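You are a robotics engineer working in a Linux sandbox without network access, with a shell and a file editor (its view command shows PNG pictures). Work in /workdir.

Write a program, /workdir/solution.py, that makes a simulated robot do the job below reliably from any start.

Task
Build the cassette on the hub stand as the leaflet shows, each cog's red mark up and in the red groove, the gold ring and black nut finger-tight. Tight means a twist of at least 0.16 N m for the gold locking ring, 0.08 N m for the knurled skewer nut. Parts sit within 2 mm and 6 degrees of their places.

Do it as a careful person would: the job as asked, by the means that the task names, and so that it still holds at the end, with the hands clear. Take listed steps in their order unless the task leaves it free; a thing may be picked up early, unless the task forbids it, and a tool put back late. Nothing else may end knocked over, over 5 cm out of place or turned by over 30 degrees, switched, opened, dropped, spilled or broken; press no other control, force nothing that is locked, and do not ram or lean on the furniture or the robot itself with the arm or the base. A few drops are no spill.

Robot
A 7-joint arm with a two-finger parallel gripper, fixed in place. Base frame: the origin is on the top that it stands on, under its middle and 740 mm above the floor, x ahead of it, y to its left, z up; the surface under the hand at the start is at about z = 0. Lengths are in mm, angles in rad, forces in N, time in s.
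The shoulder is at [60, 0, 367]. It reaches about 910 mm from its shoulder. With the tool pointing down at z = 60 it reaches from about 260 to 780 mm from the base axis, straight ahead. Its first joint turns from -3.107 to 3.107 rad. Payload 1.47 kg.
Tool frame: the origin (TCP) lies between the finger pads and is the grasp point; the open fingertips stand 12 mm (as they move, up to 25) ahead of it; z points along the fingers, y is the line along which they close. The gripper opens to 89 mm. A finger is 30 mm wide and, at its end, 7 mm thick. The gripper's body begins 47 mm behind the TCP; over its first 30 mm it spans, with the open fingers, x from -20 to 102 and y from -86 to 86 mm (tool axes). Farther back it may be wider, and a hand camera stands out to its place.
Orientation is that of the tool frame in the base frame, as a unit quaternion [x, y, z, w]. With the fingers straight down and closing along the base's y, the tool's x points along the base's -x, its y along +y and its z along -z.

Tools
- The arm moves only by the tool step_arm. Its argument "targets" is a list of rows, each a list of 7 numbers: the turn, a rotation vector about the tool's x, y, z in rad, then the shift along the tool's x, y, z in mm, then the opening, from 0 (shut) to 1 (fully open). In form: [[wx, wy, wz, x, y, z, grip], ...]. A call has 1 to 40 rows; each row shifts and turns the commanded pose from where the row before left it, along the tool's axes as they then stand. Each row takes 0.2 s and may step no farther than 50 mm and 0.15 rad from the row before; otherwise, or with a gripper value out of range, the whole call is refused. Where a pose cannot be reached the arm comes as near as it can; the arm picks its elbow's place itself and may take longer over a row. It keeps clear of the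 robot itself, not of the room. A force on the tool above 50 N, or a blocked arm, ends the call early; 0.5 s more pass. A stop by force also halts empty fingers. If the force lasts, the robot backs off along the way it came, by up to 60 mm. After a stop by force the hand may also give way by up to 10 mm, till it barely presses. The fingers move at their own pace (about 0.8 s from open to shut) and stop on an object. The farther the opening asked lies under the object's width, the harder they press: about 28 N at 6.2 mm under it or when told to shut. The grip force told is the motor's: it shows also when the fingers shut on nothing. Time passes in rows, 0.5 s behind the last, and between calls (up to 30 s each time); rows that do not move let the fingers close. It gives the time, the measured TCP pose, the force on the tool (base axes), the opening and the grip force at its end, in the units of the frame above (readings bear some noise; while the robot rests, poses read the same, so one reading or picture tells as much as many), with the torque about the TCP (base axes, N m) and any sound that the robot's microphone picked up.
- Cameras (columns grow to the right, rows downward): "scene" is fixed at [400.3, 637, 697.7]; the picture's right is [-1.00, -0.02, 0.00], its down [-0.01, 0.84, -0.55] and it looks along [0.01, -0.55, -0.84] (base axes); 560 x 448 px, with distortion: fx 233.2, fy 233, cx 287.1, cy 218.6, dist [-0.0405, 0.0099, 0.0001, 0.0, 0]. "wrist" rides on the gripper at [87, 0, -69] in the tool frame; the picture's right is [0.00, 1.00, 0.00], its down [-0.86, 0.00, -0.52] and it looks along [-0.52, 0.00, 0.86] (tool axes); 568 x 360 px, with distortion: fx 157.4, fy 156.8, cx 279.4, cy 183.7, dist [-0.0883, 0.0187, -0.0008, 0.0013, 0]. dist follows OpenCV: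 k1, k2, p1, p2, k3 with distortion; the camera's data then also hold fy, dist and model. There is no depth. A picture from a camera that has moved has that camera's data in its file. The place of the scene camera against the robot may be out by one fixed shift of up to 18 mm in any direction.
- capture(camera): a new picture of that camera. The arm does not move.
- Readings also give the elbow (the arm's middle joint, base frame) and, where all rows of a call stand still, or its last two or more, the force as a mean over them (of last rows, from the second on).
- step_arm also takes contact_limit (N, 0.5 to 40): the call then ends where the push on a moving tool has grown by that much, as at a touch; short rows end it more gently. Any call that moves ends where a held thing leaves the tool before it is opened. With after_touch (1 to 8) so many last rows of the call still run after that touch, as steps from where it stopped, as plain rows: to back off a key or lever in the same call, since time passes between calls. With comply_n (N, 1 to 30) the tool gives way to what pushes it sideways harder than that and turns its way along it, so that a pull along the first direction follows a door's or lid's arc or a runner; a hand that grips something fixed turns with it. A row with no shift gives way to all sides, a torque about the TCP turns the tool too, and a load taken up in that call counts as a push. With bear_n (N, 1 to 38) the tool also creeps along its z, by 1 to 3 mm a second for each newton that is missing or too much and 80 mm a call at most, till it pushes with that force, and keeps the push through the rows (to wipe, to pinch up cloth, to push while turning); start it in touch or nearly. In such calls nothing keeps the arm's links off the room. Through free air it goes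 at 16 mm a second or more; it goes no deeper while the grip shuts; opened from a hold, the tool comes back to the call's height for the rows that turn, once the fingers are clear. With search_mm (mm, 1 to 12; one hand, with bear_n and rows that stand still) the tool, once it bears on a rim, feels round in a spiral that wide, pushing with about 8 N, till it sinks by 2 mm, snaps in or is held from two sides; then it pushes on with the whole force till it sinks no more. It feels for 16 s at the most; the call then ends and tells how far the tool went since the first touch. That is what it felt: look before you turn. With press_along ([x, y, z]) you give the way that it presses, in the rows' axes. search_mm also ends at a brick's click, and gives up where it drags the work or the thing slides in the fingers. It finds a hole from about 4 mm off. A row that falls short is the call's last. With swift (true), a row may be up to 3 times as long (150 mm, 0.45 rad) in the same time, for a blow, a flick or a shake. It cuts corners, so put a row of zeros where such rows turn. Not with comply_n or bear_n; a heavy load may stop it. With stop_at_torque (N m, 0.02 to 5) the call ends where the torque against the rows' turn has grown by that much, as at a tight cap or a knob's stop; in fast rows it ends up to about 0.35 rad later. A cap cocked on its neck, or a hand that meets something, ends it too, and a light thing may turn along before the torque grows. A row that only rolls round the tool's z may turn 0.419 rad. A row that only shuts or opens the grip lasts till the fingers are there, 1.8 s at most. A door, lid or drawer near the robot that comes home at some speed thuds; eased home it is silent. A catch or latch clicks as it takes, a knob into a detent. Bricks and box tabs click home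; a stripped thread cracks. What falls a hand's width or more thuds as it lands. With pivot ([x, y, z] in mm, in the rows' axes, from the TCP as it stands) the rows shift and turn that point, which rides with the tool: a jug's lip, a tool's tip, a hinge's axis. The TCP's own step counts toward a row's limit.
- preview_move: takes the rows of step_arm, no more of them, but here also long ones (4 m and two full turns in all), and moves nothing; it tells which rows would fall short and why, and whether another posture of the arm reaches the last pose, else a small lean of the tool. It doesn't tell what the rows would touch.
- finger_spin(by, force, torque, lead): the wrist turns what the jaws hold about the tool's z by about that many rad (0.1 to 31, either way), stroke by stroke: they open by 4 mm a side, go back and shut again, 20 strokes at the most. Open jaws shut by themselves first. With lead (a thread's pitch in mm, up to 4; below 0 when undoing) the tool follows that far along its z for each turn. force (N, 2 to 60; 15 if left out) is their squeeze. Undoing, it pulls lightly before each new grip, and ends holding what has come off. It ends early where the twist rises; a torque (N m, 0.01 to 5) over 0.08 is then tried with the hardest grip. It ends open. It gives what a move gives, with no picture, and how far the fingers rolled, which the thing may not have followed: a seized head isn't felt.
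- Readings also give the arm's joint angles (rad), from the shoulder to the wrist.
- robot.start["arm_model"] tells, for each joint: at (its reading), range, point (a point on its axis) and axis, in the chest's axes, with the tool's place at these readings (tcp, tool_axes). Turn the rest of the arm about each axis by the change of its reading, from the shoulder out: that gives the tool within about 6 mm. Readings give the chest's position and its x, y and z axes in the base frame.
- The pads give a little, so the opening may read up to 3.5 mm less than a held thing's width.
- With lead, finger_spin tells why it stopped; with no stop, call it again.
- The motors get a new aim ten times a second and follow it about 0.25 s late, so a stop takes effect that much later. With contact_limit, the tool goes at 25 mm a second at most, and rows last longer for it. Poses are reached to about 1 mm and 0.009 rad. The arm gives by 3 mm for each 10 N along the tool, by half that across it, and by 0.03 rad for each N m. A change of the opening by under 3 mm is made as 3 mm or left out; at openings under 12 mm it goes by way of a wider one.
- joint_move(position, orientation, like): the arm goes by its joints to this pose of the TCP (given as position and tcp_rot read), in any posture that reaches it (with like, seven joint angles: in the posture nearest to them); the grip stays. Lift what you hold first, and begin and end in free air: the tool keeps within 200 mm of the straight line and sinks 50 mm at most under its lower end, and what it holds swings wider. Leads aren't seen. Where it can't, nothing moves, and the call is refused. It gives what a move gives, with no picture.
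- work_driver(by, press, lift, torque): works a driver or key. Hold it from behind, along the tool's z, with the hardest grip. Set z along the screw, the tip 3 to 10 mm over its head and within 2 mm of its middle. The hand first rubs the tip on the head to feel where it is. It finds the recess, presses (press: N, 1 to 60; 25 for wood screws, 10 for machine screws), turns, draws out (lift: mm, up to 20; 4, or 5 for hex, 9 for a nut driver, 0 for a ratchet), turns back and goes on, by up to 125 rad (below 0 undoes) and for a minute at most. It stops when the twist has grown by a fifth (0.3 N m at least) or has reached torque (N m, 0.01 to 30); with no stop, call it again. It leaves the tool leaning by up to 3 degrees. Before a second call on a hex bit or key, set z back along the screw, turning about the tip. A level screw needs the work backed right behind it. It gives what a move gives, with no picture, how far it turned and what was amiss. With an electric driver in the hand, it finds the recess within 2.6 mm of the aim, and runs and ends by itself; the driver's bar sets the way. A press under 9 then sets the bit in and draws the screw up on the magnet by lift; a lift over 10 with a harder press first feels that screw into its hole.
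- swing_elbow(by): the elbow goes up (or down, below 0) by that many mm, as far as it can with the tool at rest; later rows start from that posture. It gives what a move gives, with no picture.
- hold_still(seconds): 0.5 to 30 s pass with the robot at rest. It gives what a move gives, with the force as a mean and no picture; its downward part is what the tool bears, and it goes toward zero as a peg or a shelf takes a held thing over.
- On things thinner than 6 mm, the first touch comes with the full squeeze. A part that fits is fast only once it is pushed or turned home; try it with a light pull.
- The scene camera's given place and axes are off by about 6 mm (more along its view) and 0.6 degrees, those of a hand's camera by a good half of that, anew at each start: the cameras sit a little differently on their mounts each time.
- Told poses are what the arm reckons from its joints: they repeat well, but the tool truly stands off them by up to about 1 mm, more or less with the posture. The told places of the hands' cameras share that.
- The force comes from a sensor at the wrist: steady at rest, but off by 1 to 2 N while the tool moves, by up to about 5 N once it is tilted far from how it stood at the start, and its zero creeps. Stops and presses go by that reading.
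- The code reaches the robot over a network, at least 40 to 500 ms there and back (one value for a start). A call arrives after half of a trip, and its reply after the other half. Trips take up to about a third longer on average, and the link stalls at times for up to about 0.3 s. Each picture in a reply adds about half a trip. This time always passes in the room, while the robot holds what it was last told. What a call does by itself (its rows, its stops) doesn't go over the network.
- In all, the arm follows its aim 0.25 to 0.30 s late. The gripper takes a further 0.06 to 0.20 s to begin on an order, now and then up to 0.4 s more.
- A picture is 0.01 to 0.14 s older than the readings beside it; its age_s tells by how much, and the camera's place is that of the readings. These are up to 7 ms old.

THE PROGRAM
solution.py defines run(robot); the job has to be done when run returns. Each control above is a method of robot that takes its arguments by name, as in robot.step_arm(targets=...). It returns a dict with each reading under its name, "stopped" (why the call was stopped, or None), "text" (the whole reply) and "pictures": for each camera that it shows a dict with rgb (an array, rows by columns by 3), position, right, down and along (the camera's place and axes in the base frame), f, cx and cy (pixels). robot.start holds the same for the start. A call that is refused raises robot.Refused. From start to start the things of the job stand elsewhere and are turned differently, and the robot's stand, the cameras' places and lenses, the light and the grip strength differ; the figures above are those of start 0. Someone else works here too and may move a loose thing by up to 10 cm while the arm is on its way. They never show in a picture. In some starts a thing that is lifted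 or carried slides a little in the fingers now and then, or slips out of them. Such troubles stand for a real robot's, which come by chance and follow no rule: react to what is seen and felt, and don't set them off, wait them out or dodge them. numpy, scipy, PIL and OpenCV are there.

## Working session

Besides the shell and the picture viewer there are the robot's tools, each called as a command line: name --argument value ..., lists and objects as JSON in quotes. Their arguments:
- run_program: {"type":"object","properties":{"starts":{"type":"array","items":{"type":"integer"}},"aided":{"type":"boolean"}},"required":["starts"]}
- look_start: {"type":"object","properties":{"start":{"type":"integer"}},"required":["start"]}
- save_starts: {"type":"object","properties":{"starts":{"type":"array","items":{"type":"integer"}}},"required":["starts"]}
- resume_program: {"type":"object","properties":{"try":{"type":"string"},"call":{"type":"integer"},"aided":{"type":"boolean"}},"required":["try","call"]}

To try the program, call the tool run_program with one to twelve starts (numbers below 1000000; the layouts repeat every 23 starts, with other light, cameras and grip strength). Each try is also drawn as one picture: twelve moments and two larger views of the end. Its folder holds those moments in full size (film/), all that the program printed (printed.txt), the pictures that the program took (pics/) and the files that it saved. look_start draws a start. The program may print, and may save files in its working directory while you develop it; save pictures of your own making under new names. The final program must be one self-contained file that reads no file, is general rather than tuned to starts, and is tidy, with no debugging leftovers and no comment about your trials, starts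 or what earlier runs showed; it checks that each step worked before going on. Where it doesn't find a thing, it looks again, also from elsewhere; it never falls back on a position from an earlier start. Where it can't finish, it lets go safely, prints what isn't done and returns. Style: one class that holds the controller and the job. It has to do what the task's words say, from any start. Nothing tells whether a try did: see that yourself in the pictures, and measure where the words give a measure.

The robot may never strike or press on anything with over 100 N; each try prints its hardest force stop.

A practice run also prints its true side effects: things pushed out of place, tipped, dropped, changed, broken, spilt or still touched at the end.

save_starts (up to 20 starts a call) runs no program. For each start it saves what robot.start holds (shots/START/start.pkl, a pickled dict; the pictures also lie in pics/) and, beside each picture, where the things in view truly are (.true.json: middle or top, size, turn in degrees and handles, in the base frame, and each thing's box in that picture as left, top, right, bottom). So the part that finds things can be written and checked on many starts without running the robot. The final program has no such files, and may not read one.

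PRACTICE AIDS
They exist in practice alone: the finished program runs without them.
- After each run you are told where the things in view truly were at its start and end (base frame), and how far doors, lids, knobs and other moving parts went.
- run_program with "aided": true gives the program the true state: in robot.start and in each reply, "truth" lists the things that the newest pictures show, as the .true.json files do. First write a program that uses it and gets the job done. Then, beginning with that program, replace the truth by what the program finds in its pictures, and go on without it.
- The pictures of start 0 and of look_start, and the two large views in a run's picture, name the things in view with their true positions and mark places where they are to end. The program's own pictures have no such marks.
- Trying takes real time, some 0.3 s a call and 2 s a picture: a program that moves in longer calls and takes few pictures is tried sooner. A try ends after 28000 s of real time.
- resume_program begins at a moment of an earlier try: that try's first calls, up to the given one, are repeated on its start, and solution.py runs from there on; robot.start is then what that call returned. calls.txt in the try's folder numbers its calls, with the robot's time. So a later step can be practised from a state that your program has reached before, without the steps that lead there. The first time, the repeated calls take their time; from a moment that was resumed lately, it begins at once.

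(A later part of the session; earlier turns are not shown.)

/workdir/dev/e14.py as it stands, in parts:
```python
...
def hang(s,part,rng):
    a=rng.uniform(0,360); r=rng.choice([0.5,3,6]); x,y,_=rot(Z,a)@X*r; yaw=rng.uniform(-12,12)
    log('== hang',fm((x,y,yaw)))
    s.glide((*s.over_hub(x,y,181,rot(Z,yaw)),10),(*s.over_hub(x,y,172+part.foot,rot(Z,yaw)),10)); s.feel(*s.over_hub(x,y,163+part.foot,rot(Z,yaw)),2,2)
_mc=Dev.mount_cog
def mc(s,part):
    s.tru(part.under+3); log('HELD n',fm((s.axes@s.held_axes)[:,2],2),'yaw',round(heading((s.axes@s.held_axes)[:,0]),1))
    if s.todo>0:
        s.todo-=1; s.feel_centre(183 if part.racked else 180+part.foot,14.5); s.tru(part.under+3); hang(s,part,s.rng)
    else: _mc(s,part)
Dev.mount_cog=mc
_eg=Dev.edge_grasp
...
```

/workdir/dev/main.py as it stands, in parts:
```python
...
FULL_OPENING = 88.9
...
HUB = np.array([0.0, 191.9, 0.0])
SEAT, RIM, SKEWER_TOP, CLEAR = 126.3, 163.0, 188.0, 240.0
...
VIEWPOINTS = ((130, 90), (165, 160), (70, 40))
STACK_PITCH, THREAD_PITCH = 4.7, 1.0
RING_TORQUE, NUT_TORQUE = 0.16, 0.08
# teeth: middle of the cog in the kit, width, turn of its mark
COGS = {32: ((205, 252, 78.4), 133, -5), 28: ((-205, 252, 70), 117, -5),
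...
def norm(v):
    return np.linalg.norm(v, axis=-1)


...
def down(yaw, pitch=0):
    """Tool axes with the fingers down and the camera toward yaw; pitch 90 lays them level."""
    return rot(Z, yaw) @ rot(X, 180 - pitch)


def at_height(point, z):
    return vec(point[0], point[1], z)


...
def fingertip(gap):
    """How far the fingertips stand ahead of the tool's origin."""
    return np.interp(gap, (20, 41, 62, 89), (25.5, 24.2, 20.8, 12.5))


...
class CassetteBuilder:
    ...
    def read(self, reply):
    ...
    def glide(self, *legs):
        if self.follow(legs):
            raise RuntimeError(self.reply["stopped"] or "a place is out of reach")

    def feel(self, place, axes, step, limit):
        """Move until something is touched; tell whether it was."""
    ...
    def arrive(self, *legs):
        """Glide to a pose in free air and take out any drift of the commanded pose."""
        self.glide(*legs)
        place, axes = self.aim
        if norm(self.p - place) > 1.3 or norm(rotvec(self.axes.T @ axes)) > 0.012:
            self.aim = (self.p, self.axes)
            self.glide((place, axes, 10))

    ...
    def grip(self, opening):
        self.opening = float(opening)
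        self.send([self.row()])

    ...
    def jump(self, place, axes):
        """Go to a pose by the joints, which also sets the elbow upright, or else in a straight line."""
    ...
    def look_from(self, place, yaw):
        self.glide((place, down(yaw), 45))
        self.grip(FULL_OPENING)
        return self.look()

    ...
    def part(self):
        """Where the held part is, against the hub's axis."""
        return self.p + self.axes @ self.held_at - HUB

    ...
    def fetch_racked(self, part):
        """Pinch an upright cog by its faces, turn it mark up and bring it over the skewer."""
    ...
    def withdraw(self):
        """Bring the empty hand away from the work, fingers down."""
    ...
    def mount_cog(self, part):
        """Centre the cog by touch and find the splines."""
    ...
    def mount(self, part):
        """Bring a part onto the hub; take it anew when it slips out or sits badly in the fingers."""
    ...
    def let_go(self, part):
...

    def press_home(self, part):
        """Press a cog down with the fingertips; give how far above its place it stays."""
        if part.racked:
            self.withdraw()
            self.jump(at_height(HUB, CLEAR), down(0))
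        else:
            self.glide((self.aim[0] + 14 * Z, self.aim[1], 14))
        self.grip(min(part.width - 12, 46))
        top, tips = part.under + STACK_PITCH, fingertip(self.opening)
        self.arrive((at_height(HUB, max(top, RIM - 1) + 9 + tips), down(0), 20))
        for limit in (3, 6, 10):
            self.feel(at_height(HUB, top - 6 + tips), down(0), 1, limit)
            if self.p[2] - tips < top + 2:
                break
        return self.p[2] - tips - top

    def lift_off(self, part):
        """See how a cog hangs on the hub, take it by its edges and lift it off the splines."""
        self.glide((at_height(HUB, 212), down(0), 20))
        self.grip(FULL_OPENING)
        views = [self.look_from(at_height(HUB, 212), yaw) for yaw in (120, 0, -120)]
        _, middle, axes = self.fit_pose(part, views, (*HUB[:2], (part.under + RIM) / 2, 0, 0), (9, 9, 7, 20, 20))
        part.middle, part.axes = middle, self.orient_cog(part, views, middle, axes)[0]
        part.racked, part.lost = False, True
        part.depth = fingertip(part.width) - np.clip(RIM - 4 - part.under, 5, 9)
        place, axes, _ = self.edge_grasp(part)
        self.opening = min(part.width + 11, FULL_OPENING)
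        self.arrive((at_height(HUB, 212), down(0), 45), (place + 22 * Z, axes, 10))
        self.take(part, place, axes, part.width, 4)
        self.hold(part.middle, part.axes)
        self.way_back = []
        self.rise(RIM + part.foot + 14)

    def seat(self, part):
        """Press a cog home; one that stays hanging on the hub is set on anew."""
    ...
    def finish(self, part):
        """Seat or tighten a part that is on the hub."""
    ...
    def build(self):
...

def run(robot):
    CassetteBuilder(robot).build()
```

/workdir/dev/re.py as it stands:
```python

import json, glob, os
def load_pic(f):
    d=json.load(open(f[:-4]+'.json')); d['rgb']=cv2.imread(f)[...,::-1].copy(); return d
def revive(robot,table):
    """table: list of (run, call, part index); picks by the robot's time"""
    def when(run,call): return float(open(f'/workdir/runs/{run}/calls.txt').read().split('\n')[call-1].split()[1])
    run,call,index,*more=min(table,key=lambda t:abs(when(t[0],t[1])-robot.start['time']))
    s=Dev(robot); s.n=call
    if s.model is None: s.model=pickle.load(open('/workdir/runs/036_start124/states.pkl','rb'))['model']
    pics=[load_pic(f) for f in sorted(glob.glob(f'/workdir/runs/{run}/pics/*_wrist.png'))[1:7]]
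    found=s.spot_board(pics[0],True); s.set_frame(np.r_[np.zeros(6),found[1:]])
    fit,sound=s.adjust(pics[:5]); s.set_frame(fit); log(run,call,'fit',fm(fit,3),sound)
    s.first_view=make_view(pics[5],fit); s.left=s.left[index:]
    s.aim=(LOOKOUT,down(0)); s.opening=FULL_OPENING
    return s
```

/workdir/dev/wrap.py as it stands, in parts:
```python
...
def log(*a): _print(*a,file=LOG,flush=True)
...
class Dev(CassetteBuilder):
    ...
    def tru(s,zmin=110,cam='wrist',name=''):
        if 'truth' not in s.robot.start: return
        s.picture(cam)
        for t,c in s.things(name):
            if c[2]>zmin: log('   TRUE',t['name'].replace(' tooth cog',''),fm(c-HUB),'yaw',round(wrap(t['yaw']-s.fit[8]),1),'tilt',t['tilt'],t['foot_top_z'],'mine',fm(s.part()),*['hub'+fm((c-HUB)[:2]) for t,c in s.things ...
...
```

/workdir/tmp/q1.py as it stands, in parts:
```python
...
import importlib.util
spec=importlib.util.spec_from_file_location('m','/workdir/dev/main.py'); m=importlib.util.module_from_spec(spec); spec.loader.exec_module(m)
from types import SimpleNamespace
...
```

```bash
cd /workdir && grep -vE "look_from|feel_centre [HP]|take/grip|press_home P|press_home/grip|lift_off|withdraw" runs/069_start190/log.txt | tail -n +7 | sed 's/ hub(.*//' | cut -c1-150
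```

```text
HELD n (-0.00 -0.00 1.00) yaw 0.0
   TRUE sixteen (0.1 -1.2 212.0) yaw -0.2 tilt 0 [211.0, 213.0] mine (0.1 -0.1 212.5)
OFFSET (-0.5 0.6)
   TRUE sixteen (11.7 -7.3 182.0) yaw -0.2 tilt 1 [181.0, 183.0] mine (12.1 -7.5 182.4)
== hang (5.7 -2.0 -5.4)
261 535s hang H(5.6 -1.5 173.6) e(0.0 0.5 0.5) F(-0.3 -0.1 -0.2)  g 1.5 
262 537s hang/feel H(5.6 -2.0 164.7) e(0.1 0.0 0.6) F(-0.5 -0.0 0.1)  g 1.5 
263 538s let_go P(9.3 141.6 168.6) e(0.3 0.2 0.6) F(-0.7 0.1 0.4)  g 7.9 
266 544s press_home/jump P(-0.3 191.9 239.8)  F(-0.3 -0.2 0.6)  g 7.9 
269 549s press_home/feel P(0.2 192.2 188.9)  F(-0.8 0.1 1.4)  g 46.0 STOP
270 551s press_home/feel P(0.6 192.3 188.9)  F(-0.7 -0.3 1.5)  g 46.0 STOP
271 553s press_home/feel P(1.1 192.7 188.7)  F(-1.2 -0.5 1.8)  g 46.0 STOP
FIT 2.52 (3.5 185.5 162.1) (0.14 -0.31 0.94)
   TRUE sixteen (2.5 -6.0 162.0) yaw -11.2 tilt 19 [145.0, 178.0] mine (-0.8 0.1 162.9)
LOC (3.5 -6.4 162.1) tilt 20 (0.14 -0.31 0.94) yaw -10.2 grasp -56 (-0.14 0.31 -0.94)
286 581s descend/feel P(5.2 182.6 171.5) e(0.3 0.1 0.2) F(-0.2 -0.0 0.6)  g 80.1 
291 588s rise/feel H(3.1 -6.0 177.9) e(0.0 0.6 -0.1) F(-0.1 0.1 0.0)  g 68.0 
   TRUE sixteen (2.5 -6.0 178.0) yaw -11.2 tilt 21 [160.0, 196.0] mine (3.1 -6.0 177.9)
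HELD n (0.15 -0.31 0.94) yaw -10.1
   TRUE sixteen (2.5 -6.0 178.0) yaw -11.2 tilt 21 [160.0, 196.0] mine (3.1 -6.0 177.9)
OFFSET (0.5 -0.5)
   TRUE sixteen (12.6 -6.2 181.0) yaw -1.2 tilt 1 [179.0, 182.0] mine (12.7 -6.7 180.8)
== hang (2.3 -1.9 1.9)
299 599s hang H(1.5 -2.3 173.2) e(-0.9 -0.4 0.2) F(-0.3 -0.2 0.0)  g 68.0 
300 600s hang/feel H(2.2 -2.2 164.1) e(-0.2 -0.4 0.1) F(-0.3 0.2 -0.2)  g 68.0 
301 601s let_go/grip P(2.9 189.0 174.6) e(-0.2 -0.4 0.1) F(-0.2 0.1 0.1)  g 75.9 
305 608s press_home/feel P(-0.2 191.8 188.5)  F(-0.1 -0.0 1.5)  g 46.0 STOP
306 609s press_home/feel P(0.0 191.8 188.5)  F(-0.2 -0.0 1.3)  g 46.0 STOP
307 611s press_home/feel P(0.4 192.1 188.7)  F(-0.6 -0.5 1.9)  g 46.0 STOP
FIT 2.67 (3.8 185.1 163.4) (0.02 -0.13 0.99)
   TRUE sixteen (3.6 -7.0 163.0) yaw 12.8 tilt 8 [156.0, 170.0] mine (-0.3 0.7 200.9)
LOC (3.8 -6.8 163.4) tilt 7 (0.02 -0.13 0.99) yaw 12.5 grasp -55 (-0.02 0.13 -0.99)
321 638s descend/feel P(3.3 183.3 172.8) e(-0.7 -0.6 -0.3) F(-0.4 0.2 0.5)  g 79.6 
326 645s rise/feel H(3.2 -7.1 177.9) e(-0.1 -0.0 -0.1) F(-0.5 -0.0 -0.3)  g 68.0 
   TRUE sixteen (2.6 -7.0 177.0) yaw 12.8 tilt 11 [168.0, 186.0] mine (3.2 -7.1 177.9)
HELD n (0.02 -0.13 0.99) yaw 12.7
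   TRUE sixteen (2.6 -7.0 177.0) yaw 12.8 tilt 11 [168.0, 186.0] mine (3.2 -7.1 177.9)
OFFSET (-0.0 -0.2)
   TRUE sixteen (11.7 -7.3 180.0) yaw -1.2 tilt 5 [174.0, 185.0] mine (12.1 -7.5 180.3)
== hang (-5.5 -2.5 -11.9)
334 655s hang H(-5.4 -2.5 174.3) e(0.0 -0.1 1.3) F(-0.5 -0.0 0.1)  g 68.0 
335 657s hang/feel H(-5.1 -2.4 166.2)  F(-0.2 0.1 1.0)  g 68.0 STOP
336 658s let_go/grip P(-5.2 189.1 176.2) e(0.0 0.0 -0.1) F(-0.3 -0.1 0.6)  g 75.9 
340 665s press_home/feel P(0.3 192.1 188.6)  F(-0.1 -0.0 1.4)  g 46.0 STOP
341 667s press_home/feel P(0.1 192.5 188.6)  F(-0.8 -0.5 1.6)  g 46.0 STOP
342 669s press_home/feel P(0.3 192.6 188.6)  F(-0.6 -0.4 1.4)  g 46.0 STOP
FIT 2.01 (-6.6 192.6 162.3) (-0.30 -0.00 0.95)
   TRUE sixteen (-6.9 -0.8 162.0) yaw -12.2 tilt 20 [147.0, 177.0] mine (-0.2 0.4 201.6)
LOC (-6.6 0.7 162.3) tilt 17 (-0.30 -0.00 0.95) yaw -15.6 grasp 8 (0.30 0.00 -0.95)
356 695s descend/feel P(-10.0 192.2 170.9) e(-0.5 -0.3 -0.7) F(-0.2 0.2 0.9)  g 79.6 
361 702s rise/feel H(-5.9 0.3 177.7) e(0.6 -0.2 -0.3) F(-0.3 -0.1 0.3)  g 68.0 
   TRUE sixteen (-6.0 0.3 180.0) yaw -15.2 tilt 23 [161.0, 198.0] mine (-5.9 0.3 177.7)
HELD n (-0.30 -0.01 0.96) yaw -15.5
   TRUE sixteen (-6.0 0.3 180.0) yaw -15.2 tilt 23 [161.0, 198.0] mine (-5.9 0.3 177.7)
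OFFSET (-0.8 -0.5)
   TRUE sixteen (11.7 -7.3 182.0) yaw -0.2 tilt 7 [176.0, 189.0] mine (12.4 -6.9 180.6)
== hang (0.5 -0.1 -1.0)
369 713s hang H(0.7 0.6 173.1) e(0.2 0.8 0.1) F(-0.2 0.2 0.5)  g 68.0 
370 715s hang/feel H(0.8 1.0 164.6) e(0.3 1.1 0.6) F(-0.2 0.3 0.1)  g 68.0 
371 716s let_go/grip P(-0.3 191.8 175.0) e(0.6 0.8 0.7) F(-0.3 -0.1 0.5)  g 75.9 
375 721s press_home/feel P(0.3 192.7 188.7)  F(0.6 -0.0 0.9)  g 46.0 STOP
376 723s press_home/feel P(0.5 192.8 188.7)  F(-0.2 -0.1 1.2)  g 46.0 STOP
377 725s press_home/feel P(0.8 192.5 188.7)  F(-1.1 -0.3 2.0)  g 46.0 STOP
FIT 2.84 (7.1 194.2 162.7) (0.23 0.13 0.97)
   TRUE sixteen (5.8 2.3 162.0) yaw -0.2 tilt 19 [146.0, 177.0] mine (-1.1 -1.4 201.5)
LOC (7.1 2.3 162.7) tilt 15 (0.23 0.13 0.97) yaw -0.3 grasp 23 (-0.23 -0.13 -0.97)
391 750s descend/feel P(7.9 195.7 172.2) e(-1.4 0.3 0.1) F(-0.1 0.1 0.7)  g 80.1 
392 751s settle P(9.0 195.4 172.1) e(-1.4 0.1 0.0) F(-0.2 0.1 0.7)  g 80.1 
397 759s rise/feel H(7.4 1.7 177.7) e(0.2 -0.6 -0.3) F(-0.1 -0.2 0.2)  g 68.4 
   TRUE sixteen (5.9 1.3 177.0) yaw -0.2 tilt 19 [161.0, 193.0] mine (7.4 1.7 177.7)
HELD n (0.23 0.12 0.97) yaw -0.3
   TRUE sixteen (5.9 1.3 177.0) yaw -0.2 tilt 19 [161.0, 193.0] mine (7.4 1.7 177.7)
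OFFSET (0.7 0.3)
404 769s feel_depth H(-1.4 2.5 170.9) e(-0.4 0.3 -0.1) F(-0.1 -0.3 0.0)  g 68.4 
405 771s feel_depth/feel H(-1.2 2.3 165.6)  F(-0.3 -0.2 0.5)  g 68.4 STOP
DEPTH 1.6
406 772s engage H(0.1 -0.3 167.8) e(0.2 -0.2 -0.2) F(-0.3 0.1 0.1)  g 68.4 
407 775s engage/feel H(-0.2 -0.1 159.3) e(-0.1 -0.0 0.3) F(0.0 -0.4 0.2)  g 68.4 
408 776s sink/feel H(-0.1 -0.1 157.7)  F(-0.7 -0.3 1.7)  g 68.4 STOP
409 777s let_go/grip P(0.6 192.2 169.4) e(-0.1 0.1 0.0) F(-0.4 -0.1 1.1)  g 75.9 
413 785s press_home/feel P(0.2 191.9 178.2)  F(-0.1 -0.0 1.3)  g 46.4 STOP
RES ok
   TRUE sixteen (-1.0 -0.3 153.0) yaw -0.2 tilt 0 [152.0, 155.0] mine (-0.5 0.1 166.5)
```

```bash
cd /workdir && python3 - <<'E'
s=open('dev/e14.py').read()
s=s.replace("hang(s,part,s.rng)\n","hang(s,part,s.rng)\n        if s.rng.random()<.4: s.let_go(part); log('DROPPED')\n")
s=s.replace("def mc(s,part):\n","def mc(s,part):\n    if not part.small: return _mc(s,part)\n")
s=s[:s.index("def run(robot)")]+'''_m=Dev.mount
def m(s,part):
    s.todo=1; _m(s,part)
Dev.mount=m
_f=Dev.finish
def f(s,part):
    _f(s,part)
    if part.small: log('RES ok',part.teeth); s.tru(part.under+2)
Dev.finish=f
def run(robot):
    s=Dev(robot); s.rng=np.random.default_rng(int(abs(robot.start['position'][0])*100)%9973); s.left=s.left[:-2]; s.build()
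'''
open('dev/e15.py','w').write(s)
E
cat dev/main.py dev/wrap.py dev/e15.py > solution.py; python3 tmp/fake.py 2>&1 | tail -3
```

```text
PRINT Trouble with spacer 1: its hole is not round the skewer
PRINT Trouble with spacer 1: it is not in sight
PRINT Stopped: spacer 1 could not be fitted. Not done: spacer 1, the 32-tooth cog, spacer 2, the 28-tooth cog, spacer 3,
```

run_program --starts '[187,190,191,192,195,198]' --aided true

```text
start 187: the program ran to its end; ended at 1163 s after 607 calls; force stops 0; side effects: none; picture: runs/070_start187/film.png
truly, at the start (base frame, mm): cog spacer middle [341.0, -125.0, 24.0], turned 3.0 degrees; thirty two tooth cog middle [767.0, 150.0, 78.0], turned -177.0 degrees; cog spacer middle [419.0, -121.0, 24.0], turned 3.0 degrees; twenty eight tooth cog middle [357.0, 128.0, 70.0], turned -177.0 degrees; cog spacer middle [497.0, -117.0, 24.0], turned 3.0 degrees; twenty four tooth cog middle [769.0, 103.0, 62.0], turned -177.0 degrees; cog spacer middle [575.0, -113.0, 24.0], turned 3.0 degrees; twenty one tooth cog middle [360.0, 81.0, 56.0], turned -177.0 degrees; cog spacer middle [653.0, -108.0, 24.0], turned 3.0 degrees; eighteen tooth cog middle [362.0, 34.0, 50.0], turned -177.0 degrees; cog spacer middle [731.0, -104.0, 24.0], turned 3.0 degrees; sixteen tooth cog middle [772.0, 56.0, 46.0], turned -177.0 degrees; cog spacer middle [809.0, -100.0, 24.0], turned 3.0 degrees; fourteen tooth cog middle [771.0, -22.0, 21.0], turned -22.0 degrees; twelve tooth cog middle [371.0, -43.0, 22.0], turned 43.0 degrees; gold locking ring middle [476.0, -47.0, 25.0], turned 3.0 degrees
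truly, at the end (base frame, mm): thirty two tooth cog middle [565.0, 79.0, 130.0], turned 3.0 degrees; twenty eight tooth cog middle [565.0, 79.0, 135.0], turned 3.0 degrees; twenty four tooth cog middle [565.0, 79.0, 139.0], turned 3.0 degrees; twenty one tooth cog middle [565.0, 79.0, 144.0], turned 3.0 degrees; eighteen tooth cog middle [565.0, 79.0, 149.0], turned 3.0 degrees; sixteen tooth cog middle [565.0, 79.0, 153.0], turned 3.0 degrees; fourteen tooth cog middle [565.0, 79.0, 158.0], turned 4.0 degrees; twelve tooth cog middle [565.0, 79.0, 161.0], turned 4.0 degrees; gold locking ring middle [477.0, -47.0, 25.0], turned 3.0 degrees; knurled skewer nut middle [667.0, -165.0, 10.0], turned 125.0 degrees; hub stand middle [565.0, 79.0, 101.0], turned 3.0 degrees; cassette board middle [569.0, 9.0, 14.0], turned 3.0 degrees; cassette leaflet middle [620.0, 362.0, 133.0], turned 12.0 degrees; rusty bearing middle [353.0, 203.0, 24.0], turned -177.0 degrees; scrap tray middle [248.0, 213.0, 13.0], turned 3.0 degrees

start 190: the program ran to its end; ended at 1681 s after 903 calls; force stops 0; side effects: none; picture: runs/070_start190/film.png
truly, at the start (base frame, mm): cog spacer middle [299.0, -97.0, 24.0], turned -5.0 degrees; thirty two tooth cog middle [758.0, 118.0, 78.0], turned 175.0 degrees; cog spacer middle [377.0, -103.0, 24.0], turned -5.0 degrees; twenty eight tooth cog middle [349.0, 152.0, 70.0], turned 175.0 degrees; cog spacer middle [455.0, -110.0, 24.0], turned -5.0 degrees; twenty four tooth cog middle [754.0, 71.0, 62.0], turned 175.0 degrees; cog spacer middle [532.0, -116.0, 24.0], turned -5.0 degrees; twenty one tooth cog middle [345.0, 105.0, 56.0], turned 175.0 degrees; cog spacer middle [610.0, -123.0, 24.0], turned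 -5.0 degrees; eighteen tooth cog middle [341.0, 58.0, 50.0], turned 175.0 degrees; cog spacer middle [688.0, -129.0, 24.0], turned -5.0 degrees; sixteen tooth cog middle [750.0, 24.0, 46.0], turned 175.0 degrees; cog spacer middle [766.0, -136.0, 24.0], turned -5.0 degrees; fourteen tooth cog middle [738.0, -53.0, 21.0], turned -30.0 degrees; twelve tooth cog middle [340.0, -20.0, 22.0], turned 35.0 degrees; gold locking ring middle [444.0, -39.0, 25.0], turned -5.0 degrees
truly, at the end (base frame, mm): thirty two tooth cog middle [549.0, 75.0, 130.0], turned -5.0 degrees; twenty eight tooth cog middle [549.0, 75.0, 135.0], turned -5.0 degrees; twenty four tooth cog middle [549.0, 75.0, 139.0], turned -5.0 degrees; twenty one tooth cog middle [549.0, 75.0, 144.0], turned -5.0 degrees; eighteen tooth cog middle [549.0, 75.0, 149.0], turned -5.0 degrees; sixteen tooth cog middle [549.0, 75.0, 153.0], turned -5.0 degrees; cog spacer middle [549.0, 75.0, 156.0], turned -5.0 degrees; fourteen tooth cog middle [544.0, 81.0, 163.0], turned 46.0 degrees; twelve tooth cog middle [547.0, 77.0, 167.0], turned 0.0 degrees; gold locking ring middle [444.0, -39.0, 25.0], turned -5.0 degrees; knurled skewer nut middle [621.0, -178.0, 10.0], turned -88.0 degrees; hub stand middle [549.0, 75.0, 101.0], turned -5.0 degrees; cassette board middle [543.0, 5.0, 14.0], turned -5.0 degrees; cassette leaflet middle [680.0, 309.0, 133.0], turned -10.0 degrees; rusty bearing middle [355.0, 227.0, 24.0], turned 175.0 degrees; scrap tray middle [252.0, 250.0, 13.0], turned -5.0 degrees

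start 191: the program ran to its end; ended at 933 s after 489 calls; force stops 0; side effects: none; picture: runs/070_start191/film.png
truly, at the start (base frame, mm): cog spacer middle [334.0, 140.0, 24.0], turned 50.0 degrees; thirty two tooth cog middle [426.0, 637.0, 78.0], turned -130.0 degrees; cog spacer middle [385.0, 199.0, 24.0], turned 50.0 degrees; twenty eight tooth cog middle [161.0, 324.0, 70.0], turned -130.0 degrees; cog spacer middle [435.0, 259.0, 24.0], turned 50.0 degrees; twenty four tooth cog middle [461.0, 607.0, 62.0], turned -130.0 degrees; cog spacer middle [485.0, 318.0, 24.0], turned 50.0 degrees; twenty one tooth cog middle [197.0, 294.0, 56.0], turned -130.0 degrees; cog spacer middle [536.0, 378.0, 24.0], turned 50.0 degrees; eighteen tooth cog middle [232.0, 264.0, 50.0], turned -130.0 degrees; cog spacer middle [586.0, 437.0, 24.0], turned 50.0 degrees; sixteen tooth cog middle [497.0, 577.0, 46.0], turned -130.0 degrees; cog spacer middle [636.0, 497.0, 24.0], turned 50.0 degrees; fourteen tooth cog middle [553.0, 523.0, 21.0], turned 25.0 degrees; twelve tooth cog middle [295.0, 217.0, 22.0], turned 90.0 degrees; gold locking ring middle [371.0, 291.0, 25.0], turned 50.0 degrees
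truly, at the end (base frame, mm): thirty two tooth cog middle [339.0, 443.0, 130.0], turned 49.0 degrees; twenty eight tooth cog middle [339.0, 443.0, 134.0], turned 49.0 degrees; twenty four tooth cog middle [339.0, 443.0, 139.0], turned 50.0 degrees; twenty one tooth cog middle [339.0, 443.0, 144.0], turned 50.0 degrees; eighteen tooth cog middle [339.0, 443.0, 149.0], turned 50.0 degrees; sixteen tooth cog middle [339.0, 443.0, 153.0], turned 50.0 degrees; fourteen tooth cog middle [339.0, 442.0, 158.0], turned 49.0 degrees; twelve tooth cog middle [339.0, 443.0, 161.0], turned 50.0 degrees; gold locking ring middle [371.0, 291.0, 25.0], turned 50.0 degrees; knurled skewer nut middle [453.0, 532.0, 22.0], turned -35.0 degrees; hub stand middle [339.0, 442.0, 101.0], turned 50.0 degrees; cassette board middle [392.0, 397.0, 14.0], turned 50.0 degrees; rusty bearing middle [103.0, 373.0, 24.0], turned -130.0 degrees; cassette leaflet middle [188.0, 708.0, 133.0], turned 42.0 degrees; scrap tray middle [24.0, 303.0, 13.0], turned 50.0 degrees

start 192: the program ran to its end; ended at 1141 s after 517 calls; force stops 0; side effects: none; picture: runs/070_start192/film.png
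truly, at the start (base frame, mm): cog spacer middle [324.0, -241.0, 24.0], turned -4.0 degrees; thirty two tooth cog middle [779.0, -20.0, 78.0], turned 176.0 degrees; cog spacer middle [402.0, -247.0, 24.0], turned -4.0 degrees; twenty eight tooth cog middle [370.0, 8.0, 70.0], turned 176.0 degrees; cog spacer middle [479.0, -252.0, 24.0], turned -4.0 degrees; twenty four tooth cog middle [776.0, -67.0, 62.0], turned 176.0 degrees; cog spacer middle [557.0, -257.0, 24.0], turned -4.0 degrees; twenty one tooth cog middle [367.0, -39.0, 56.0], turned 176.0 degrees; cog spacer middle [635.0, -263.0, 24.0], turned -4.0 degrees; eighteen tooth cog middle [364.0, -86.0, 50.0], turned 176.0 degrees; cog spacer middle [713.0, -268.0, 24.0], turned -4.0 degrees; sixteen tooth cog middle [773.0, -114.0, 46.0], turned 176.0 degrees; cog spacer middle [791.0, -273.0, 24.0], turned -4.0 degrees; fourteen tooth cog middle [762.0, -191.0, 21.0], turned -29.0 degrees; twelve tooth cog middle [363.0, -164.0, 22.0], turned 36.0 degrees; gold locking ring middle [467.0, -181.0, 25.0], turned -4.0 degrees
truly, at the end (base frame, mm): thirty two tooth cog middle [571.0, -66.0, 130.0], turned -4.0 degrees; twenty eight tooth cog middle [571.0, -66.0, 134.0], turned -4.0 degrees; twenty four tooth cog middle [571.0, -66.0, 139.0], turned -4.0 degrees; twenty one tooth cog middle [571.0, -66.0, 144.0], turned -4.0 degrees; eighteen tooth cog middle [571.0, -66.0, 149.0], turned -4.0 degrees; sixteen tooth cog middle [571.0, -66.0, 153.0], turned -3.0 degrees; fourteen tooth cog middle [571.0, -66.0, 158.0], turned -3.0 degrees; twelve tooth cog middle [571.0, -66.0, 161.0], turned -3.0 degrees; gold locking ring middle [467.0, -181.0, 25.0], turned -4.0 degrees; knurled skewer nut middle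 [689.0, -128.0, 22.0], turned 3.0 degrees; hub stand middle [571.0, -66.0, 101.0], turned -4.0 degrees; cassette board middle [566.0, -136.0, 14.0], turned -4.0 degrees; cassette leaflet middle [698.0, 194.0, 133.0], turned -6.0 degrees; rusty bearing middle [375.0, 83.0, 24.0], turned 176.0 degrees; scrap tray middle [271.0, 105.0, 13.0], turned -4.0 degrees

start 195: the program ran to its end; ended at 897 s after 486 calls; force stops 0; side effects: none; picture: runs/070_start195/film.png
truly, at the start (base frame, mm): cog spacer middle [315.0, -191.0, 24.0], turned 4.0 degrees; thirty two tooth cog middle [734.0, 94.0, 78.0], turned -176.0 degrees; cog spacer middle [393.0, -185.0, 24.0], turned 4.0 degrees; twenty eight tooth cog middle [325.0, 63.0, 70.0], turned -176.0 degrees; cog spacer middle [470.0, -179.0, 24.0], turned 4.0 degrees; twenty four tooth cog middle [737.0, 47.0, 62.0], turned -176.0 degrees; cog spacer middle [548.0, -173.0, 24.0], turned 4.0 degrees; twenty one tooth cog middle [328.0, 16.0, 56.0], turned -176.0 degrees; cog spacer middle [626.0, -167.0, 24.0], turned 4.0 degrees; eighteen tooth cog middle [332.0, -31.0, 50.0], turned -176.0 degrees; cog spacer middle [704.0, -161.0, 24.0], turned 4.0 degrees; sixteen tooth cog middle [741.0, 0.0, 46.0], turned -176.0 degrees; cog spacer middle [781.0, -155.0, 24.0], turned 4.0 degrees; fourteen tooth cog middle [742.0, -78.0, 21.0], turned -21.0 degrees; twelve tooth cog middle [343.0, -108.0, 22.0], turned 44.0 degrees; gold locking ring middle [448.0, -110.0, 25.0], turned 4.0 degrees
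truly, at the end (base frame, mm): thirty two tooth cog middle [534.0, 19.0, 130.0], turned 4.0 degrees; twenty eight tooth cog middle [534.0, 18.0, 134.0], turned 4.0 degrees; twenty four tooth cog middle [534.0, 18.0, 139.0], turned 4.0 degrees; twenty one tooth cog middle [534.0, 18.0, 144.0], turned 4.0 degrees; eighteen tooth cog middle [534.0, 19.0, 149.0], turned 4.0 degrees; sixteen tooth cog middle [534.0, 19.0, 153.0], turned 4.0 degrees; fourteen tooth cog middle [534.0, 19.0, 158.0], turned 4.0 degrees; twelve tooth cog middle [534.0, 19.0, 161.0], turned 4.0 degrees; gold locking ring middle [448.0, -110.0, 25.0], turned 4.0 degrees; knurled skewer nut middle [634.0, -20.0, 22.0], turned 131.0 degrees; hub stand middle [534.0, 19.0, 101.0], turned 4.0 degrees; cassette board middle [539.0, -51.0, 14.0], turned 4.0 degrees; rusty bearing middle [319.0, 138.0, 24.0], turned -176.0 degrees; cassette leaflet middle [603.0, 339.0, 133.0], turned 2.0 degrees; scrap tray middle [213.0, 145.0, 13.0], turned 4.0 degrees

start 198: the program ran to its end; ended at 1086 s after 508 calls; force stops 0; side effects: none; picture: runs/070_start198/film.png
truly, at the start (base frame, mm): cog spacer middle [426.0, -68.0, 24.0], turned 40.0 degrees; thirty two tooth cog middle [596.0, 408.0, 78.0], turned -140.0 degrees; cog spacer middle [485.0, -18.0, 24.0], turned 40.0 degrees; twenty eight tooth cog middle [284.0, 142.0, 70.0], turned -140.0 degrees; cog spacer middle [544.0, 33.0, 24.0], turned 40.0 degrees; twenty four tooth cog middle [627.0, 372.0, 62.0], turned -140.0 degrees; cog spacer middle [604.0, 83.0, 24.0], turned 40.0 degrees; twenty one tooth cog middle [315.0, 106.0, 56.0], turned -140.0 degrees; cog spacer middle [663.0, 134.0, 24.0], turned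 40.0 degrees; eighteen tooth cog middle [345.0, 71.0, 50.0], turned -140.0 degrees; cog spacer middle [722.0, 185.0, 24.0], turned 40.0 degrees; sixteen tooth cog middle [657.0, 336.0, 46.0], turned -140.0 degrees; cog spacer middle [782.0, 235.0, 24.0], turned 40.0 degrees; fourteen tooth cog middle [704.0, 274.0, 21.0], turned 15.0 degrees; twelve tooth cog middle [400.0, 15.0, 22.0], turned 80.0 degrees; gold locking ring middle [486.0, 75.0, 25.0], turned 40.0 degrees
truly, at the end (base frame, mm): thirty two tooth cog middle [479.0, 230.0, 130.0], turned 40.0 degrees; twenty eight tooth cog middle [479.0, 230.0, 135.0], turned 40.0 degrees; twenty four tooth cog middle [479.0, 230.0, 139.0], turned 40.0 degrees; twenty one tooth cog middle [479.0, 230.0, 144.0], turned 40.0 degrees; eighteen tooth cog middle [479.0, 230.0, 149.0], turned 41.0 degrees; sixteen tooth cog middle [479.0, 230.0, 153.0], turned 41.0 degrees; fourteen tooth cog middle [479.0, 230.0, 158.0], turned 41.0 degrees; twelve tooth cog middle [484.0, 226.0, 164.0], turned 36.0 degrees; gold locking ring middle [486.0, 75.0, 25.0], turned 40.0 degrees; knurled skewer nut middle [361.0, 221.0, 22.0], turned 24.0 degrees; hub stand middle [479.0, 230.0, 101.0], turned 40.0 degrees; cassette board middle [524.0, 176.0, 14.0], turned 40.0 degrees; rusty bearing middle [236.0, 199.0, 24.0], turned -140.0 degrees; cassette leaflet middle [390.0, 537.0, 133.0], turned 30.0 degrees; scrap tray middle [146.0, 143.0, 13.0], turned 40.0 degrees
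```

```bash
cd /workdir; cp dev/main.py dev/main_v12.py; cp dev/main.py solution.py; for s in 187 190 191 192 195 198; do echo "## $s"; grep -E "PRINT|RES|== hang|DROPPED" runs/070_start$s/log.txt | sed 's/PRINT Trouble with the //' | cut -c1-80 | tr '\n' '|'; echo; done
```

```text
## 187
== hang (0.5 -0.1 5.8)|DROPPED|RES ok 18|== hang (-1.2 5.9 8.1)|RES ok 16|14-tooth cog: stopped in row 9: the held thing left the tool; the commanded pose|== hang (0.2 -6.0 8.1)|DROPPED|RES ok 14|== hang (-0.0 6.0 0.1)|12-tooth cog: it sits too deep in the fingers|RES ok 12|
## 190
== hang (3.1 -5.1 -6.1)|DROPPED|RES ok 18|== hang (-0.4 0.3 1.9)|RES ok 16|== hang (-2.7 5.3 -2.1)|RES ok 14|== hang (0.3 -0.4 -8.3)|DROPPED|12-tooth cog: it does not go on|12-tooth cog: it sits too deep in the fingers|PRINT Stopped: the stack has not the right height. Not done: the 12-tooth cog|
## 191
== hang (-0.7 2.9 -8.1)|RES ok 18|== hang (-4.7 -3.7 -11.6)|DROPPED|RES ok 16|== hang (-0.4 -0.2 1.9)|RES ok 14|== hang (0.2 -0.5 3.6)|DROPPED|RES ok 12|
## 192
== hang (-4.5 4.0 -11.5)|DROPPED|RES ok 18|== hang (0.2 0.4 2.3)|DROPPED|RES ok 16|== hang (0.0 0.5 -7.2)|DROPPED|RES ok 14|== hang (2.5 -1.6 4.0)|DROPPED|RES ok 12|
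## 195
== hang (-1.7 -2.5 8.5)|DROPPED|RES ok 18|== hang (-3.2 -5.1 3.5)|RES ok 16|== hang (0.5 -0.2 0.1)|DROPPED|RES ok 14|== hang (-0.0 0.5 -9.2)|RES ok 12|
## 198
== hang (3.4 -5.0 7.9)|18-tooth cog: a place is out of reach|RES ok 18|== hang (-0.5 0.1 5.1)|DROPPED|RES ok 16|== hang (-3.0 -0.0 -4.2)|RES ok 14|== hang (1.6 -5.8 -6.6)|RES ok 12|
```

```bash
cd /workdir && grep -B9 -A3 "out of reach" runs/070_start198/log.txt | sed 's/ hub(.*//' | cut -c1-230 | head -30; echo; grep -A14 "== hang (1.6 -5.8" runs/070_start198/log.txt | sed 's/ hub(.*//' | cut -c1-140; echo; grep -A12 "== hang (-2.7 5.3" runs/070_start190/log.txt | sed 's/ hub(.*//'| cut -c1-140; for s in 187 190 191 192 195 198; do grep -B1 "^LOC" runs/070_start$s/log.txt | grep -v '^--' | sed 's/ \[.*//; s/ grasp.*//' | paste - - | cut -c1-140 | head -7; done; uptime
```

```text
HELD n (0.00 -0.00 1.00) yaw -0.0
   TRUE eighteen (0.6 0.4 212.0) yaw 0.6 tilt 0 [211.0, 213.0] mine (-0.1 0.1 212.2)
225 491s feel_centre H(0.2 -0.5 182.9) e(0.2 -0.5 -0.2) F(0.5 0.5 1.9)  g 1.6 
226 494s feel_centre H(-0.0 14.9 182.9)  F(0.3 0.3 2.2)  g 1.6 STOP
227 497s feel_centre H(-12.3 -7.5 182.7)  F(1.3 0.7 1.6)  g 1.6 STOP
228 499s feel_centre H(11.2 -7.3 183.8)  F(-0.2 1.1 2.1)  g 1.6 STOP
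OFFSET (-0.6 0.7)
   TRUE eighteen (11.2 -7.3 184.0) yaw 0.6 tilt 0 [182.0, 185.0] mine (11.8 -7.9 183.8)
== hang (3.4 -5.0 7.9)
230 501s hang H(8.0 -6.3 181.9)  F(0.5 0.5 1.5)  g 1.6  out of reach, approached as far as the arm can: row 1 (row 1: the arm is stretched; short by 3.0 mm and 0.07 rad)
PRINT Trouble with the 18-tooth cog: a place is out of reach
231 502s mount/grip H(8.1 -6.5 182.2) e(0.1 -0.2 0.3) F(0.4 0.6 1.9)  g 1.6 
232 504s rise/feel H(7.7 -6.0 196.6) e(0.1 0.6 -0.3) F(0.4 0.9 1.5)  g 1.6 
233 512s put_back P(-216.9 157.1 126.2) e(-0.3 -0.9 -1.1) F(0.0 -0.6 -0.3)  g 1.6 

== hang (1.6 -5.8 -6.6)
500 1073s hang H(1.4 -6.5 177.1) e(-0.1 -0.7 1.1) F(0.1 -0.8 0.0)  g 52.4 
501 1075s hang/feel H(1.2 -6.5 168.0) e(-0.2 -0.7 1.0) F(-0.1 -0.8 -0.3)  g 52.4 
502 1076s let_go/grip P(1.7 186.0 187.0) e(-0.1 -0.7 1.3) F(0.0 -0.8 0.1)  g 60.1 
503 1077s press_home P(1.9 186.6 200.6) e(0.1 -0.0 0.9) F(-0.0 -0.5 0.2)  g 60.1 
504 1079s press_home/grip P(2.0 186.5 200.5) e(0.2 -0.1 0.8) F(-0.0 -0.4 0.2)  g 40.0 
505 1081s press_home P(0.0 191.7 198.3) e(0.0 -0.2 1.1) F(0.2 -0.7 0.1)  g 40.0 
506 1084s press_home/feel P(0.1 191.4 188.3)  F(-0.0 -0.6 1.1)  g 40.3 STOP
RES ok 12
   TRUE twelve (1.8 -5.9 165.0) yaw -5.4 tilt 12 [157.0, 174.0] mine (0.3 -1.2 169.6)
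508 1086s withdraw P(-0.4 191.4 239.8) e(-0.5 0.0 -0.2) F(-0.2 -0.9 0.2)  g 40.0 

== hang (-2.7 5.3 -2.1)
368 691s hang H(-2.9 6.0 173.5) e(-0.1 0.6 0.5) F(-0.3 0.1 0.5)  g 60.5 
369 693s hang/feel H(-2.9 5.3 164.0) e(-0.2 0.0 0.0) F(-0.1 -0.1 0.5)  g 60.5 
370 694s let_go/grip P(-2.3 197.3 180.5) e(-0.2 0.0 0.0) F(-0.0 -0.1 0.7)  g 69.3 
371 695s press_home P(-2.4 196.7 194.5) e(-0.2 -0.6 0.0) F(-0.4 0.1 0.5)  g 69.3 
372 696s press_home/grip P(-2.0 197.4 194.3) e(0.1 0.1 -0.2) F(-0.4 -0.0 0.6)  g 46.0 
373 697s press_home P(0.2 191.7 194.5) e(0.2 -0.2 0.1) F(-0.6 0.1 0.8)  g 46.0 
374 701s press_home/feel P(0.1 192.1 181.7)  F(-0.2 0.1 2.3)  g 46.0 STOP
RES ok 14
   TRUE cog spacer (-0.9 -0.3 157.0) yaw 0.7 tilt 4 [154.0, 160.0] mine (-0.5 0.3 165.2)
   TRUE fourteen (-2.5 6.6 163.0) yaw -2.3 tilt 18 [152.0, 174.0] mine (-0.5 0.3 165.2)
== the 12-tooth cog
376 702s withdraw P(0.0 192.0 240.3) e(-0.1 -0.1 0.3) F(-0.3 -0.0 0.7)  g 46.0 
   TRUE eighteen (2.5 0.5 163.0) yaw 1.9 tilt 10	LOC (2.3 1.4 163.9) tilt 8 (0.08 0.11 0.99) yaw 2.5
   TRUE sixteen (-0.2 5.7 163.0) yaw 10.9 tilt 12	LOC (-1.0 6.0 162.9) tilt 11 (-0.02 0.20 0.98) yaw 11.3
   TRUE twelve (0.8 5.6 167.0) yaw 0.9 tilt 1	LOC (0.0 6.2 169.4) tilt 0 (0.00 -0.01 1.00) yaw 0.9
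   TRUE twelve (4.4 -0.6 164.0) yaw -2.1 tilt 8	LOC (3.6 0.2 164.7) tilt 17 (0.29 -0.01 0.96) yaw -2.6
   TRUE eighteen (1.5 -6.1 161.0) yaw -5.3 tilt 24	LOC (2.4 -6.8 161.4) tilt 25 (0.18 -0.38 0.91) yaw -4.6
   TRUE twelve (0.5 6.8 166.0) yaw -11.3 tilt 14	LOC (1.0 8.1 167.4) tilt 13 (-0.04 0.23 0.97) yaw -11.5
   TRUE twelve (-3.2 2.5 167.0) yaw 2.7 tilt 3	LOC (-3.4 3.2 168.5) tilt 2 (-0.02 0.03 1.00) yaw 3.2
   TRUE twelve (2.0 -0.1 167.0) yaw -5.3 tilt 6	LOC (2.3 0.1 168.7) tilt 5 (0.03 0.07 1.00) yaw -4.7
   TRUE twelve (-2.1 1.6 167.0) yaw -4.3 tilt 14	LOC (-1.9 2.5 169.0) tilt 14 (-0.19 0.14 0.97) yaw -3.8
   TRUE twelve (2.5 7.0 166.0) yaw 1.7 tilt 14	LOC (3.3 7.5 168.0) tilt 14 (0.02 0.25 0.97) yaw 2.1
   TRUE twelve (-1.6 7.7 166.0) yaw -29.3 tilt 15	LOC (-1.2 7.8 167.1) tilt 13 (-0.04 0.22 0.97) yaw -30.3
   TRUE eighteen (-0.1 1.7 161.0) yaw -8.9 tilt 24	LOC (-0.8 3.3 161.6) tilt 24 (-0.07 0.39 0.92) yaw -8.0
   TRUE sixteen (-2.9 -5.8 162.0) yaw -13.9 tilt 18	LOC (-3.2 -3.5 161.0) tilt 20 (-0.20 -0.29 0.94) yaw -17.0
   TRUE twelve (4.7 -0.8 165.0) yaw 1.1 tilt 3	LOC (4.8 0.6 167.1) tilt 2 (0.03 -0.02 1.00) yaw 1.5
   TRUE eighteen (-2.3 4.1 161.0) yaw -14.0 tilt 24	LOC (-2.7 4.3 162.2) tilt 24 (-0.23 0.33 0.92) yaw -14.2
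   TRUE fourteen (1.0 0.3 158.0) yaw 0.0 tilt 0	LOC (0.1 -1.1 158.9) tilt 7 (-0.02 0.11 0.99) yaw -2.3
   TRUE twelve (4.1 -1.5 165.0) yaw 5.0 tilt 6	LOC (4.5 -2.1 166.8) tilt 4 (0.07 0.02 1.00) yaw 4.9
   TRUE eighteen (-1.0 -6.3 161.0) yaw 10.6 tilt 23	LOC (-1.3 -6.6 162.0) tilt 25 (0.00 -0.42 0.91) yaw 10.9
   TRUE sixteen (-2.0 -6.2 163.0) yaw 2.6 tilt 6	LOC (-2.4 -6.4 163.0) tilt 10 (-0.09 -0.15 0.98) yaw 2.0
   TRUE twelve (0.5 0.6 165.0) yaw -8.4 tilt 2	LOC (0.6 1.1 166.4) tilt 2 (-0.02 -0.02 1.00) yaw -8.5
   TRUE sixteen (-0.9 1.7 163.0) yaw 5.6 tilt 4	LOC (-0.5 1.7 163.5) tilt 5 (-0.04 0.07 1.00) yaw 5.5
   TRUE fourteen (-3.7 1.5 163.0) yaw -6.4 tilt 12	LOC (-2.7 2.1 161.8) tilt 13 (-0.23 -0.05 0.97) yaw -7.2
 03:16:30 up  5:51,  0 users,  load average: 0.00, 0.00, 0.00
```

```bash
cd /workdir && grep -A22 "== hang (0.0 0.5 -7.2" runs/070_start192/log.txt | grep -E "press_home/feel" | cut -c1-100; grep -h -B1 "RES ok" runs/070_*/log.txt | grep -v '^--' | paste - - | sed 's/.*P([^ ]* [^ ]* \([0-9.]*\)).* g \([0-9.]*\).*RES ok \([0-9]*\)/\3 \1/' | sort -n | tr '\n' ';'; echo
python3 - <<'E'
s=open('/workdir/dev/main.py').read()
i=s.index("    def press_home(self, part):"); j=s.index("    def lift_off(self")
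s=s[:i]+'''    def press(self, part, yaw):
        """Press a cog down with the fingertips; give how far above its place it stays."""
        tips = fingertip(self.opening)
        above, home = at_height(HUB, RIM + 18 + tips), part.under + STACK_PITCH + tips
        self.arrive((at_height(self.aim[0], above[2]), self.aim[1], 20), (above, down(yaw), 20),
                    (above - 8 * Z, down(yaw), 8))
        for limit in (3, 6, 10):
            self.feel(at_height(HUB, home - 6), down(yaw), 1, limit)
            if self.p[2] < home + 2:
                break
        return self.p[2] - home

    def press_home(self, part):
        """Press a cog twice, crosswise, since one that hangs aslant may escape a single press."""
        if part.racked or norm((self.p - HUB)[:2]) > 30:
            self.withdraw()
            self.jump(at_height(HUB, CLEAR), down(-90))
        else:
            self.glide((self.aim[0] + 22 * Z, self.aim[1], 14))
        self.grip(min(part.width - 12, 46))
        excess = self.press(part, -90)
        return excess if excess >= 2 else self.press(part, 0)

'''+s[j:]
a='''        self.glide((at_height(HUB, 212), down(0), 20))
        self.grip(FULL_OPENING)
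        views = [self.look_from(at_height(HUB, 212), yaw) for yaw in (120, 0, -120)]
'''
assert a in s
s=s.replace(a,'''        above = at_height(HUB, 212)
        self.glide((above, self.aim[1], 20))
        views = [self.look_from(above, yaw) for yaw in (-120, 0, 120)]
''')
a="self.arrive((at_height(HUB, 212), down(0), 45), (place + 22 * Z, axes, 10))"
assert a in s
s=s.replace(a,"self.arrive((above, down(0), 45), (place + 22 * Z, axes, 10))")
open('/workdir/dev/main.py','w').write(s)
E
sed -n '/def mount(self/,/def roll/p' dev/main.py
```

```text
391 877s press_home/feel P(0.5 192.0 187.0)  F(0.5 0.2 0.0)  g 46.1 STOP
392 880s press_home/feel P(0.7 192.2 187.0)  F(0.5 0.3 0.0)  g 46.1 STOP
393 882s press_home/feel P(0.5 191.8 187.5)  F(0.1 -0.3 2.3)  g 36.4 STOP
398 891s press_home/feel P(0.1 192.0 186.5)  F(0.6 0.2 0.2)  g 46.4 STOP
399 893s press_home/feel P(0.3 191.9 186.4)  F(0.6 0.2 0.0)  g 46.4 STOP
12 186.7;12 186.8;12 187.4;12 187.5;12 188.3;14 181.0;14 181.3;14 181.4;14 181.7;14 181.9;14 182.7;16 176.9;16 176.9;16 177.6;16 177.8;16 178.0;16 178.1;18 172.0;18 172.1;18 172.6;18 172.7;18 173.2;18 173.3;
    def mount(self, part):
        """Bring a part onto the hub; take it anew when it slips out or sits badly in the fingers."""
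        for _ in range(8):
            try:
                if self.holding() and self.way_back:
                    self.put_back(part)
                self.withdraw()
                self.track()
                if part.lost:
                    if part.small and self.press_home(part) > -2:
                        return
                    self.find(part)
                (self.fetch_racked if part.racked else self.fetch_lying)(part)
                getattr(self, "mount_" + part.kind)(part)
                if self.holding():
                    self.let_go(part)
                    return
            except RuntimeError as trouble:
                print(f"Trouble with {part.name}: {trouble}")
            self.aim = (self.p, self.axes)
            self.grip(self.opening)
            part.lost = True
        raise RuntimeError(f"{part.name} could not be fitted")

    def let_go(self, part):
        self.way_back = []
        if part.racked:
            self.opening = 8
            place, axes = self.aim
            self.glide(*[(place + 4 * Z, axes, 4)] * 3)
        else:
            self.grip(min(self.gap + 8, FULL_OPENING))

    def press(self, part, yaw):
        """Press a cog down with the fingertips; give how far above its place it stays."""
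        tips = fingertip(self.opening)
        above, home = at_height(HUB, RIM + 18 + tips), part.under + STACK_PITCH + tips
        self.arrive((at_height(self.aim[0], above[2]), self.aim[1], 20), (above, down(yaw), 20),
                    (above - 8 * Z, down(yaw), 8))
        for limit in (3, 6, 10):
            self.feel(at_height(HUB, home - 6), down(yaw), 1, limit)
            if self.p[2] < home + 2:
                break
        return self.p[2] - home

    def press_home(self, part):
        """Press a cog twice, crosswise, since one that hangs aslant may escape a single press."""
        if part.racked or norm((self.p - HUB)[:2]) > 30:
            self.withdraw()
            self.jump(at_height(HUB, CLEAR), down(-90))
        else:
            self.glide((self.aim[0] + 22 * Z, self.aim[1], 14))
        self.grip(min(part.width - 12, 46))
        excess = self.press(part, -90)
        return excess if excess >= 2 else self.press(part, 0)

    def lift_off(self, part):
        """See how a cog hangs on the hub, take it by its edges and lift it off the splines."""
        above = at_height(HUB, 212)
        self.glide((above, self.aim[1], 20))
        views = [self.look_from(above, yaw) for yaw in (-120, 0, 120)]
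        _, middle, axes = self.fit_pose(part, views, (*HUB[:2], (part.under + RIM) / 2, 0, 0), (9, 9, 7, 20, 20))
        part.middle, part.axes = middle, self.orient_cog(part, views, middle, axes)[0]
        part.racked, part.lost = False, True
        part.depth = fingertip(part.width) - np.clip(RIM - 4 - part.under, 5, 9)
        place, axes, _ = self.edge_grasp(part)
        self.opening = min(part.width + 11, FULL_OPENING)
        self.arrive((above, down(0), 45), (place + 22 * Z, axes, 10))
        self.take(part, place, axes, part.width, 4)
        self.hold(part.middle, part.axes)
        self.way_back = []
        self.rise(RIM + part.foot + 14)

    def seat(self, part):
        """Press a cog home; one that stays hanging on the hub is set on anew."""
        for _ in range(7):
            excess = self.press_home(part)
            if excess < 2:
                break
            try:
                self.lift_off(part)
                self.mount_cog(part)
            except RuntimeError as trouble:
                print(f"Trouble with {part.name}: {trouble}")
            self.let_go(part)
        if abs(excess) >= 2:
            raise RuntimeError("the stack has not the right height")
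        self.floor = self.p[2]

    def roll(self, turn, pitch=0.0):
```

```bash
cd /workdir && python3 - <<'E'
s=open('/workdir/dev/main.py').read()
def rep(a,b):
    global s
    assert s.count(a)==1,a
    s=s.replace(a,b)
rep("STACK_PITCH, THREAD_PITCH = 4.7, 1.0\n","STACK_PITCH, THREAD_PITCH = 4.7, 1.0\nTOO_LOW, TOO_HIGH = -3.0, 2.0\n")
rep("self.press_home(part) > -2:","self.press_home(part) > TOO_LOW:")
rep("if self.p[2] < home + 2:","if self.p[2] - home < TOO_HIGH:")
rep("return excess if excess >= 2 else self.press(part, 0)","return self.press(part, 0) if excess < TOO_HIGH else excess")
rep("            if excess < 2:\n","            if excess < TOO_HIGH:\n")
rep("if abs(excess) >= 2:","if not TOO_LOW < excess < TOO_HIGH:")
open('/workdir/dev/main.py','w').write(s)
e=open('/workdir/dev/e14.py').read()
e=e.replace("a=rng.uniform(0,360); r=rng.choice([0.5,3,6])","a=100; r=6")
e=e[:e.index("def run(robot)")]+'''def run(robot):
    s=revive(robot,[('065_start187',247,11),('065_start190',248,11)]); part=s.left[0]
    s.rng=np.random.default_rng(3); s.todo=0
    try:
        s.fetch_racked(part); s.mount_cog(part); s.let_go(part); s.seat(part); log('RES ok'); s.left.pop(0)
        for todo in (0,1,0):
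            s.todo=todo; s.mount(s.left[0]); s.finish(s.left[0]); log('RES ok',s.left.pop(0).name)
    except RuntimeError as e: log('ERR',e)
    s.withdraw(); s.tru(150)
'''
open('/workdir/dev/e16.py','w').write(e)
E
cp dev/main.py dev/main_v12.py; cat dev/main.py dev/wrap.py dev/re.py dev/e16.py > solution.py; python3 -c "import ast;ast.parse(open('solution.py').read())"
```

```text
(no output)
```

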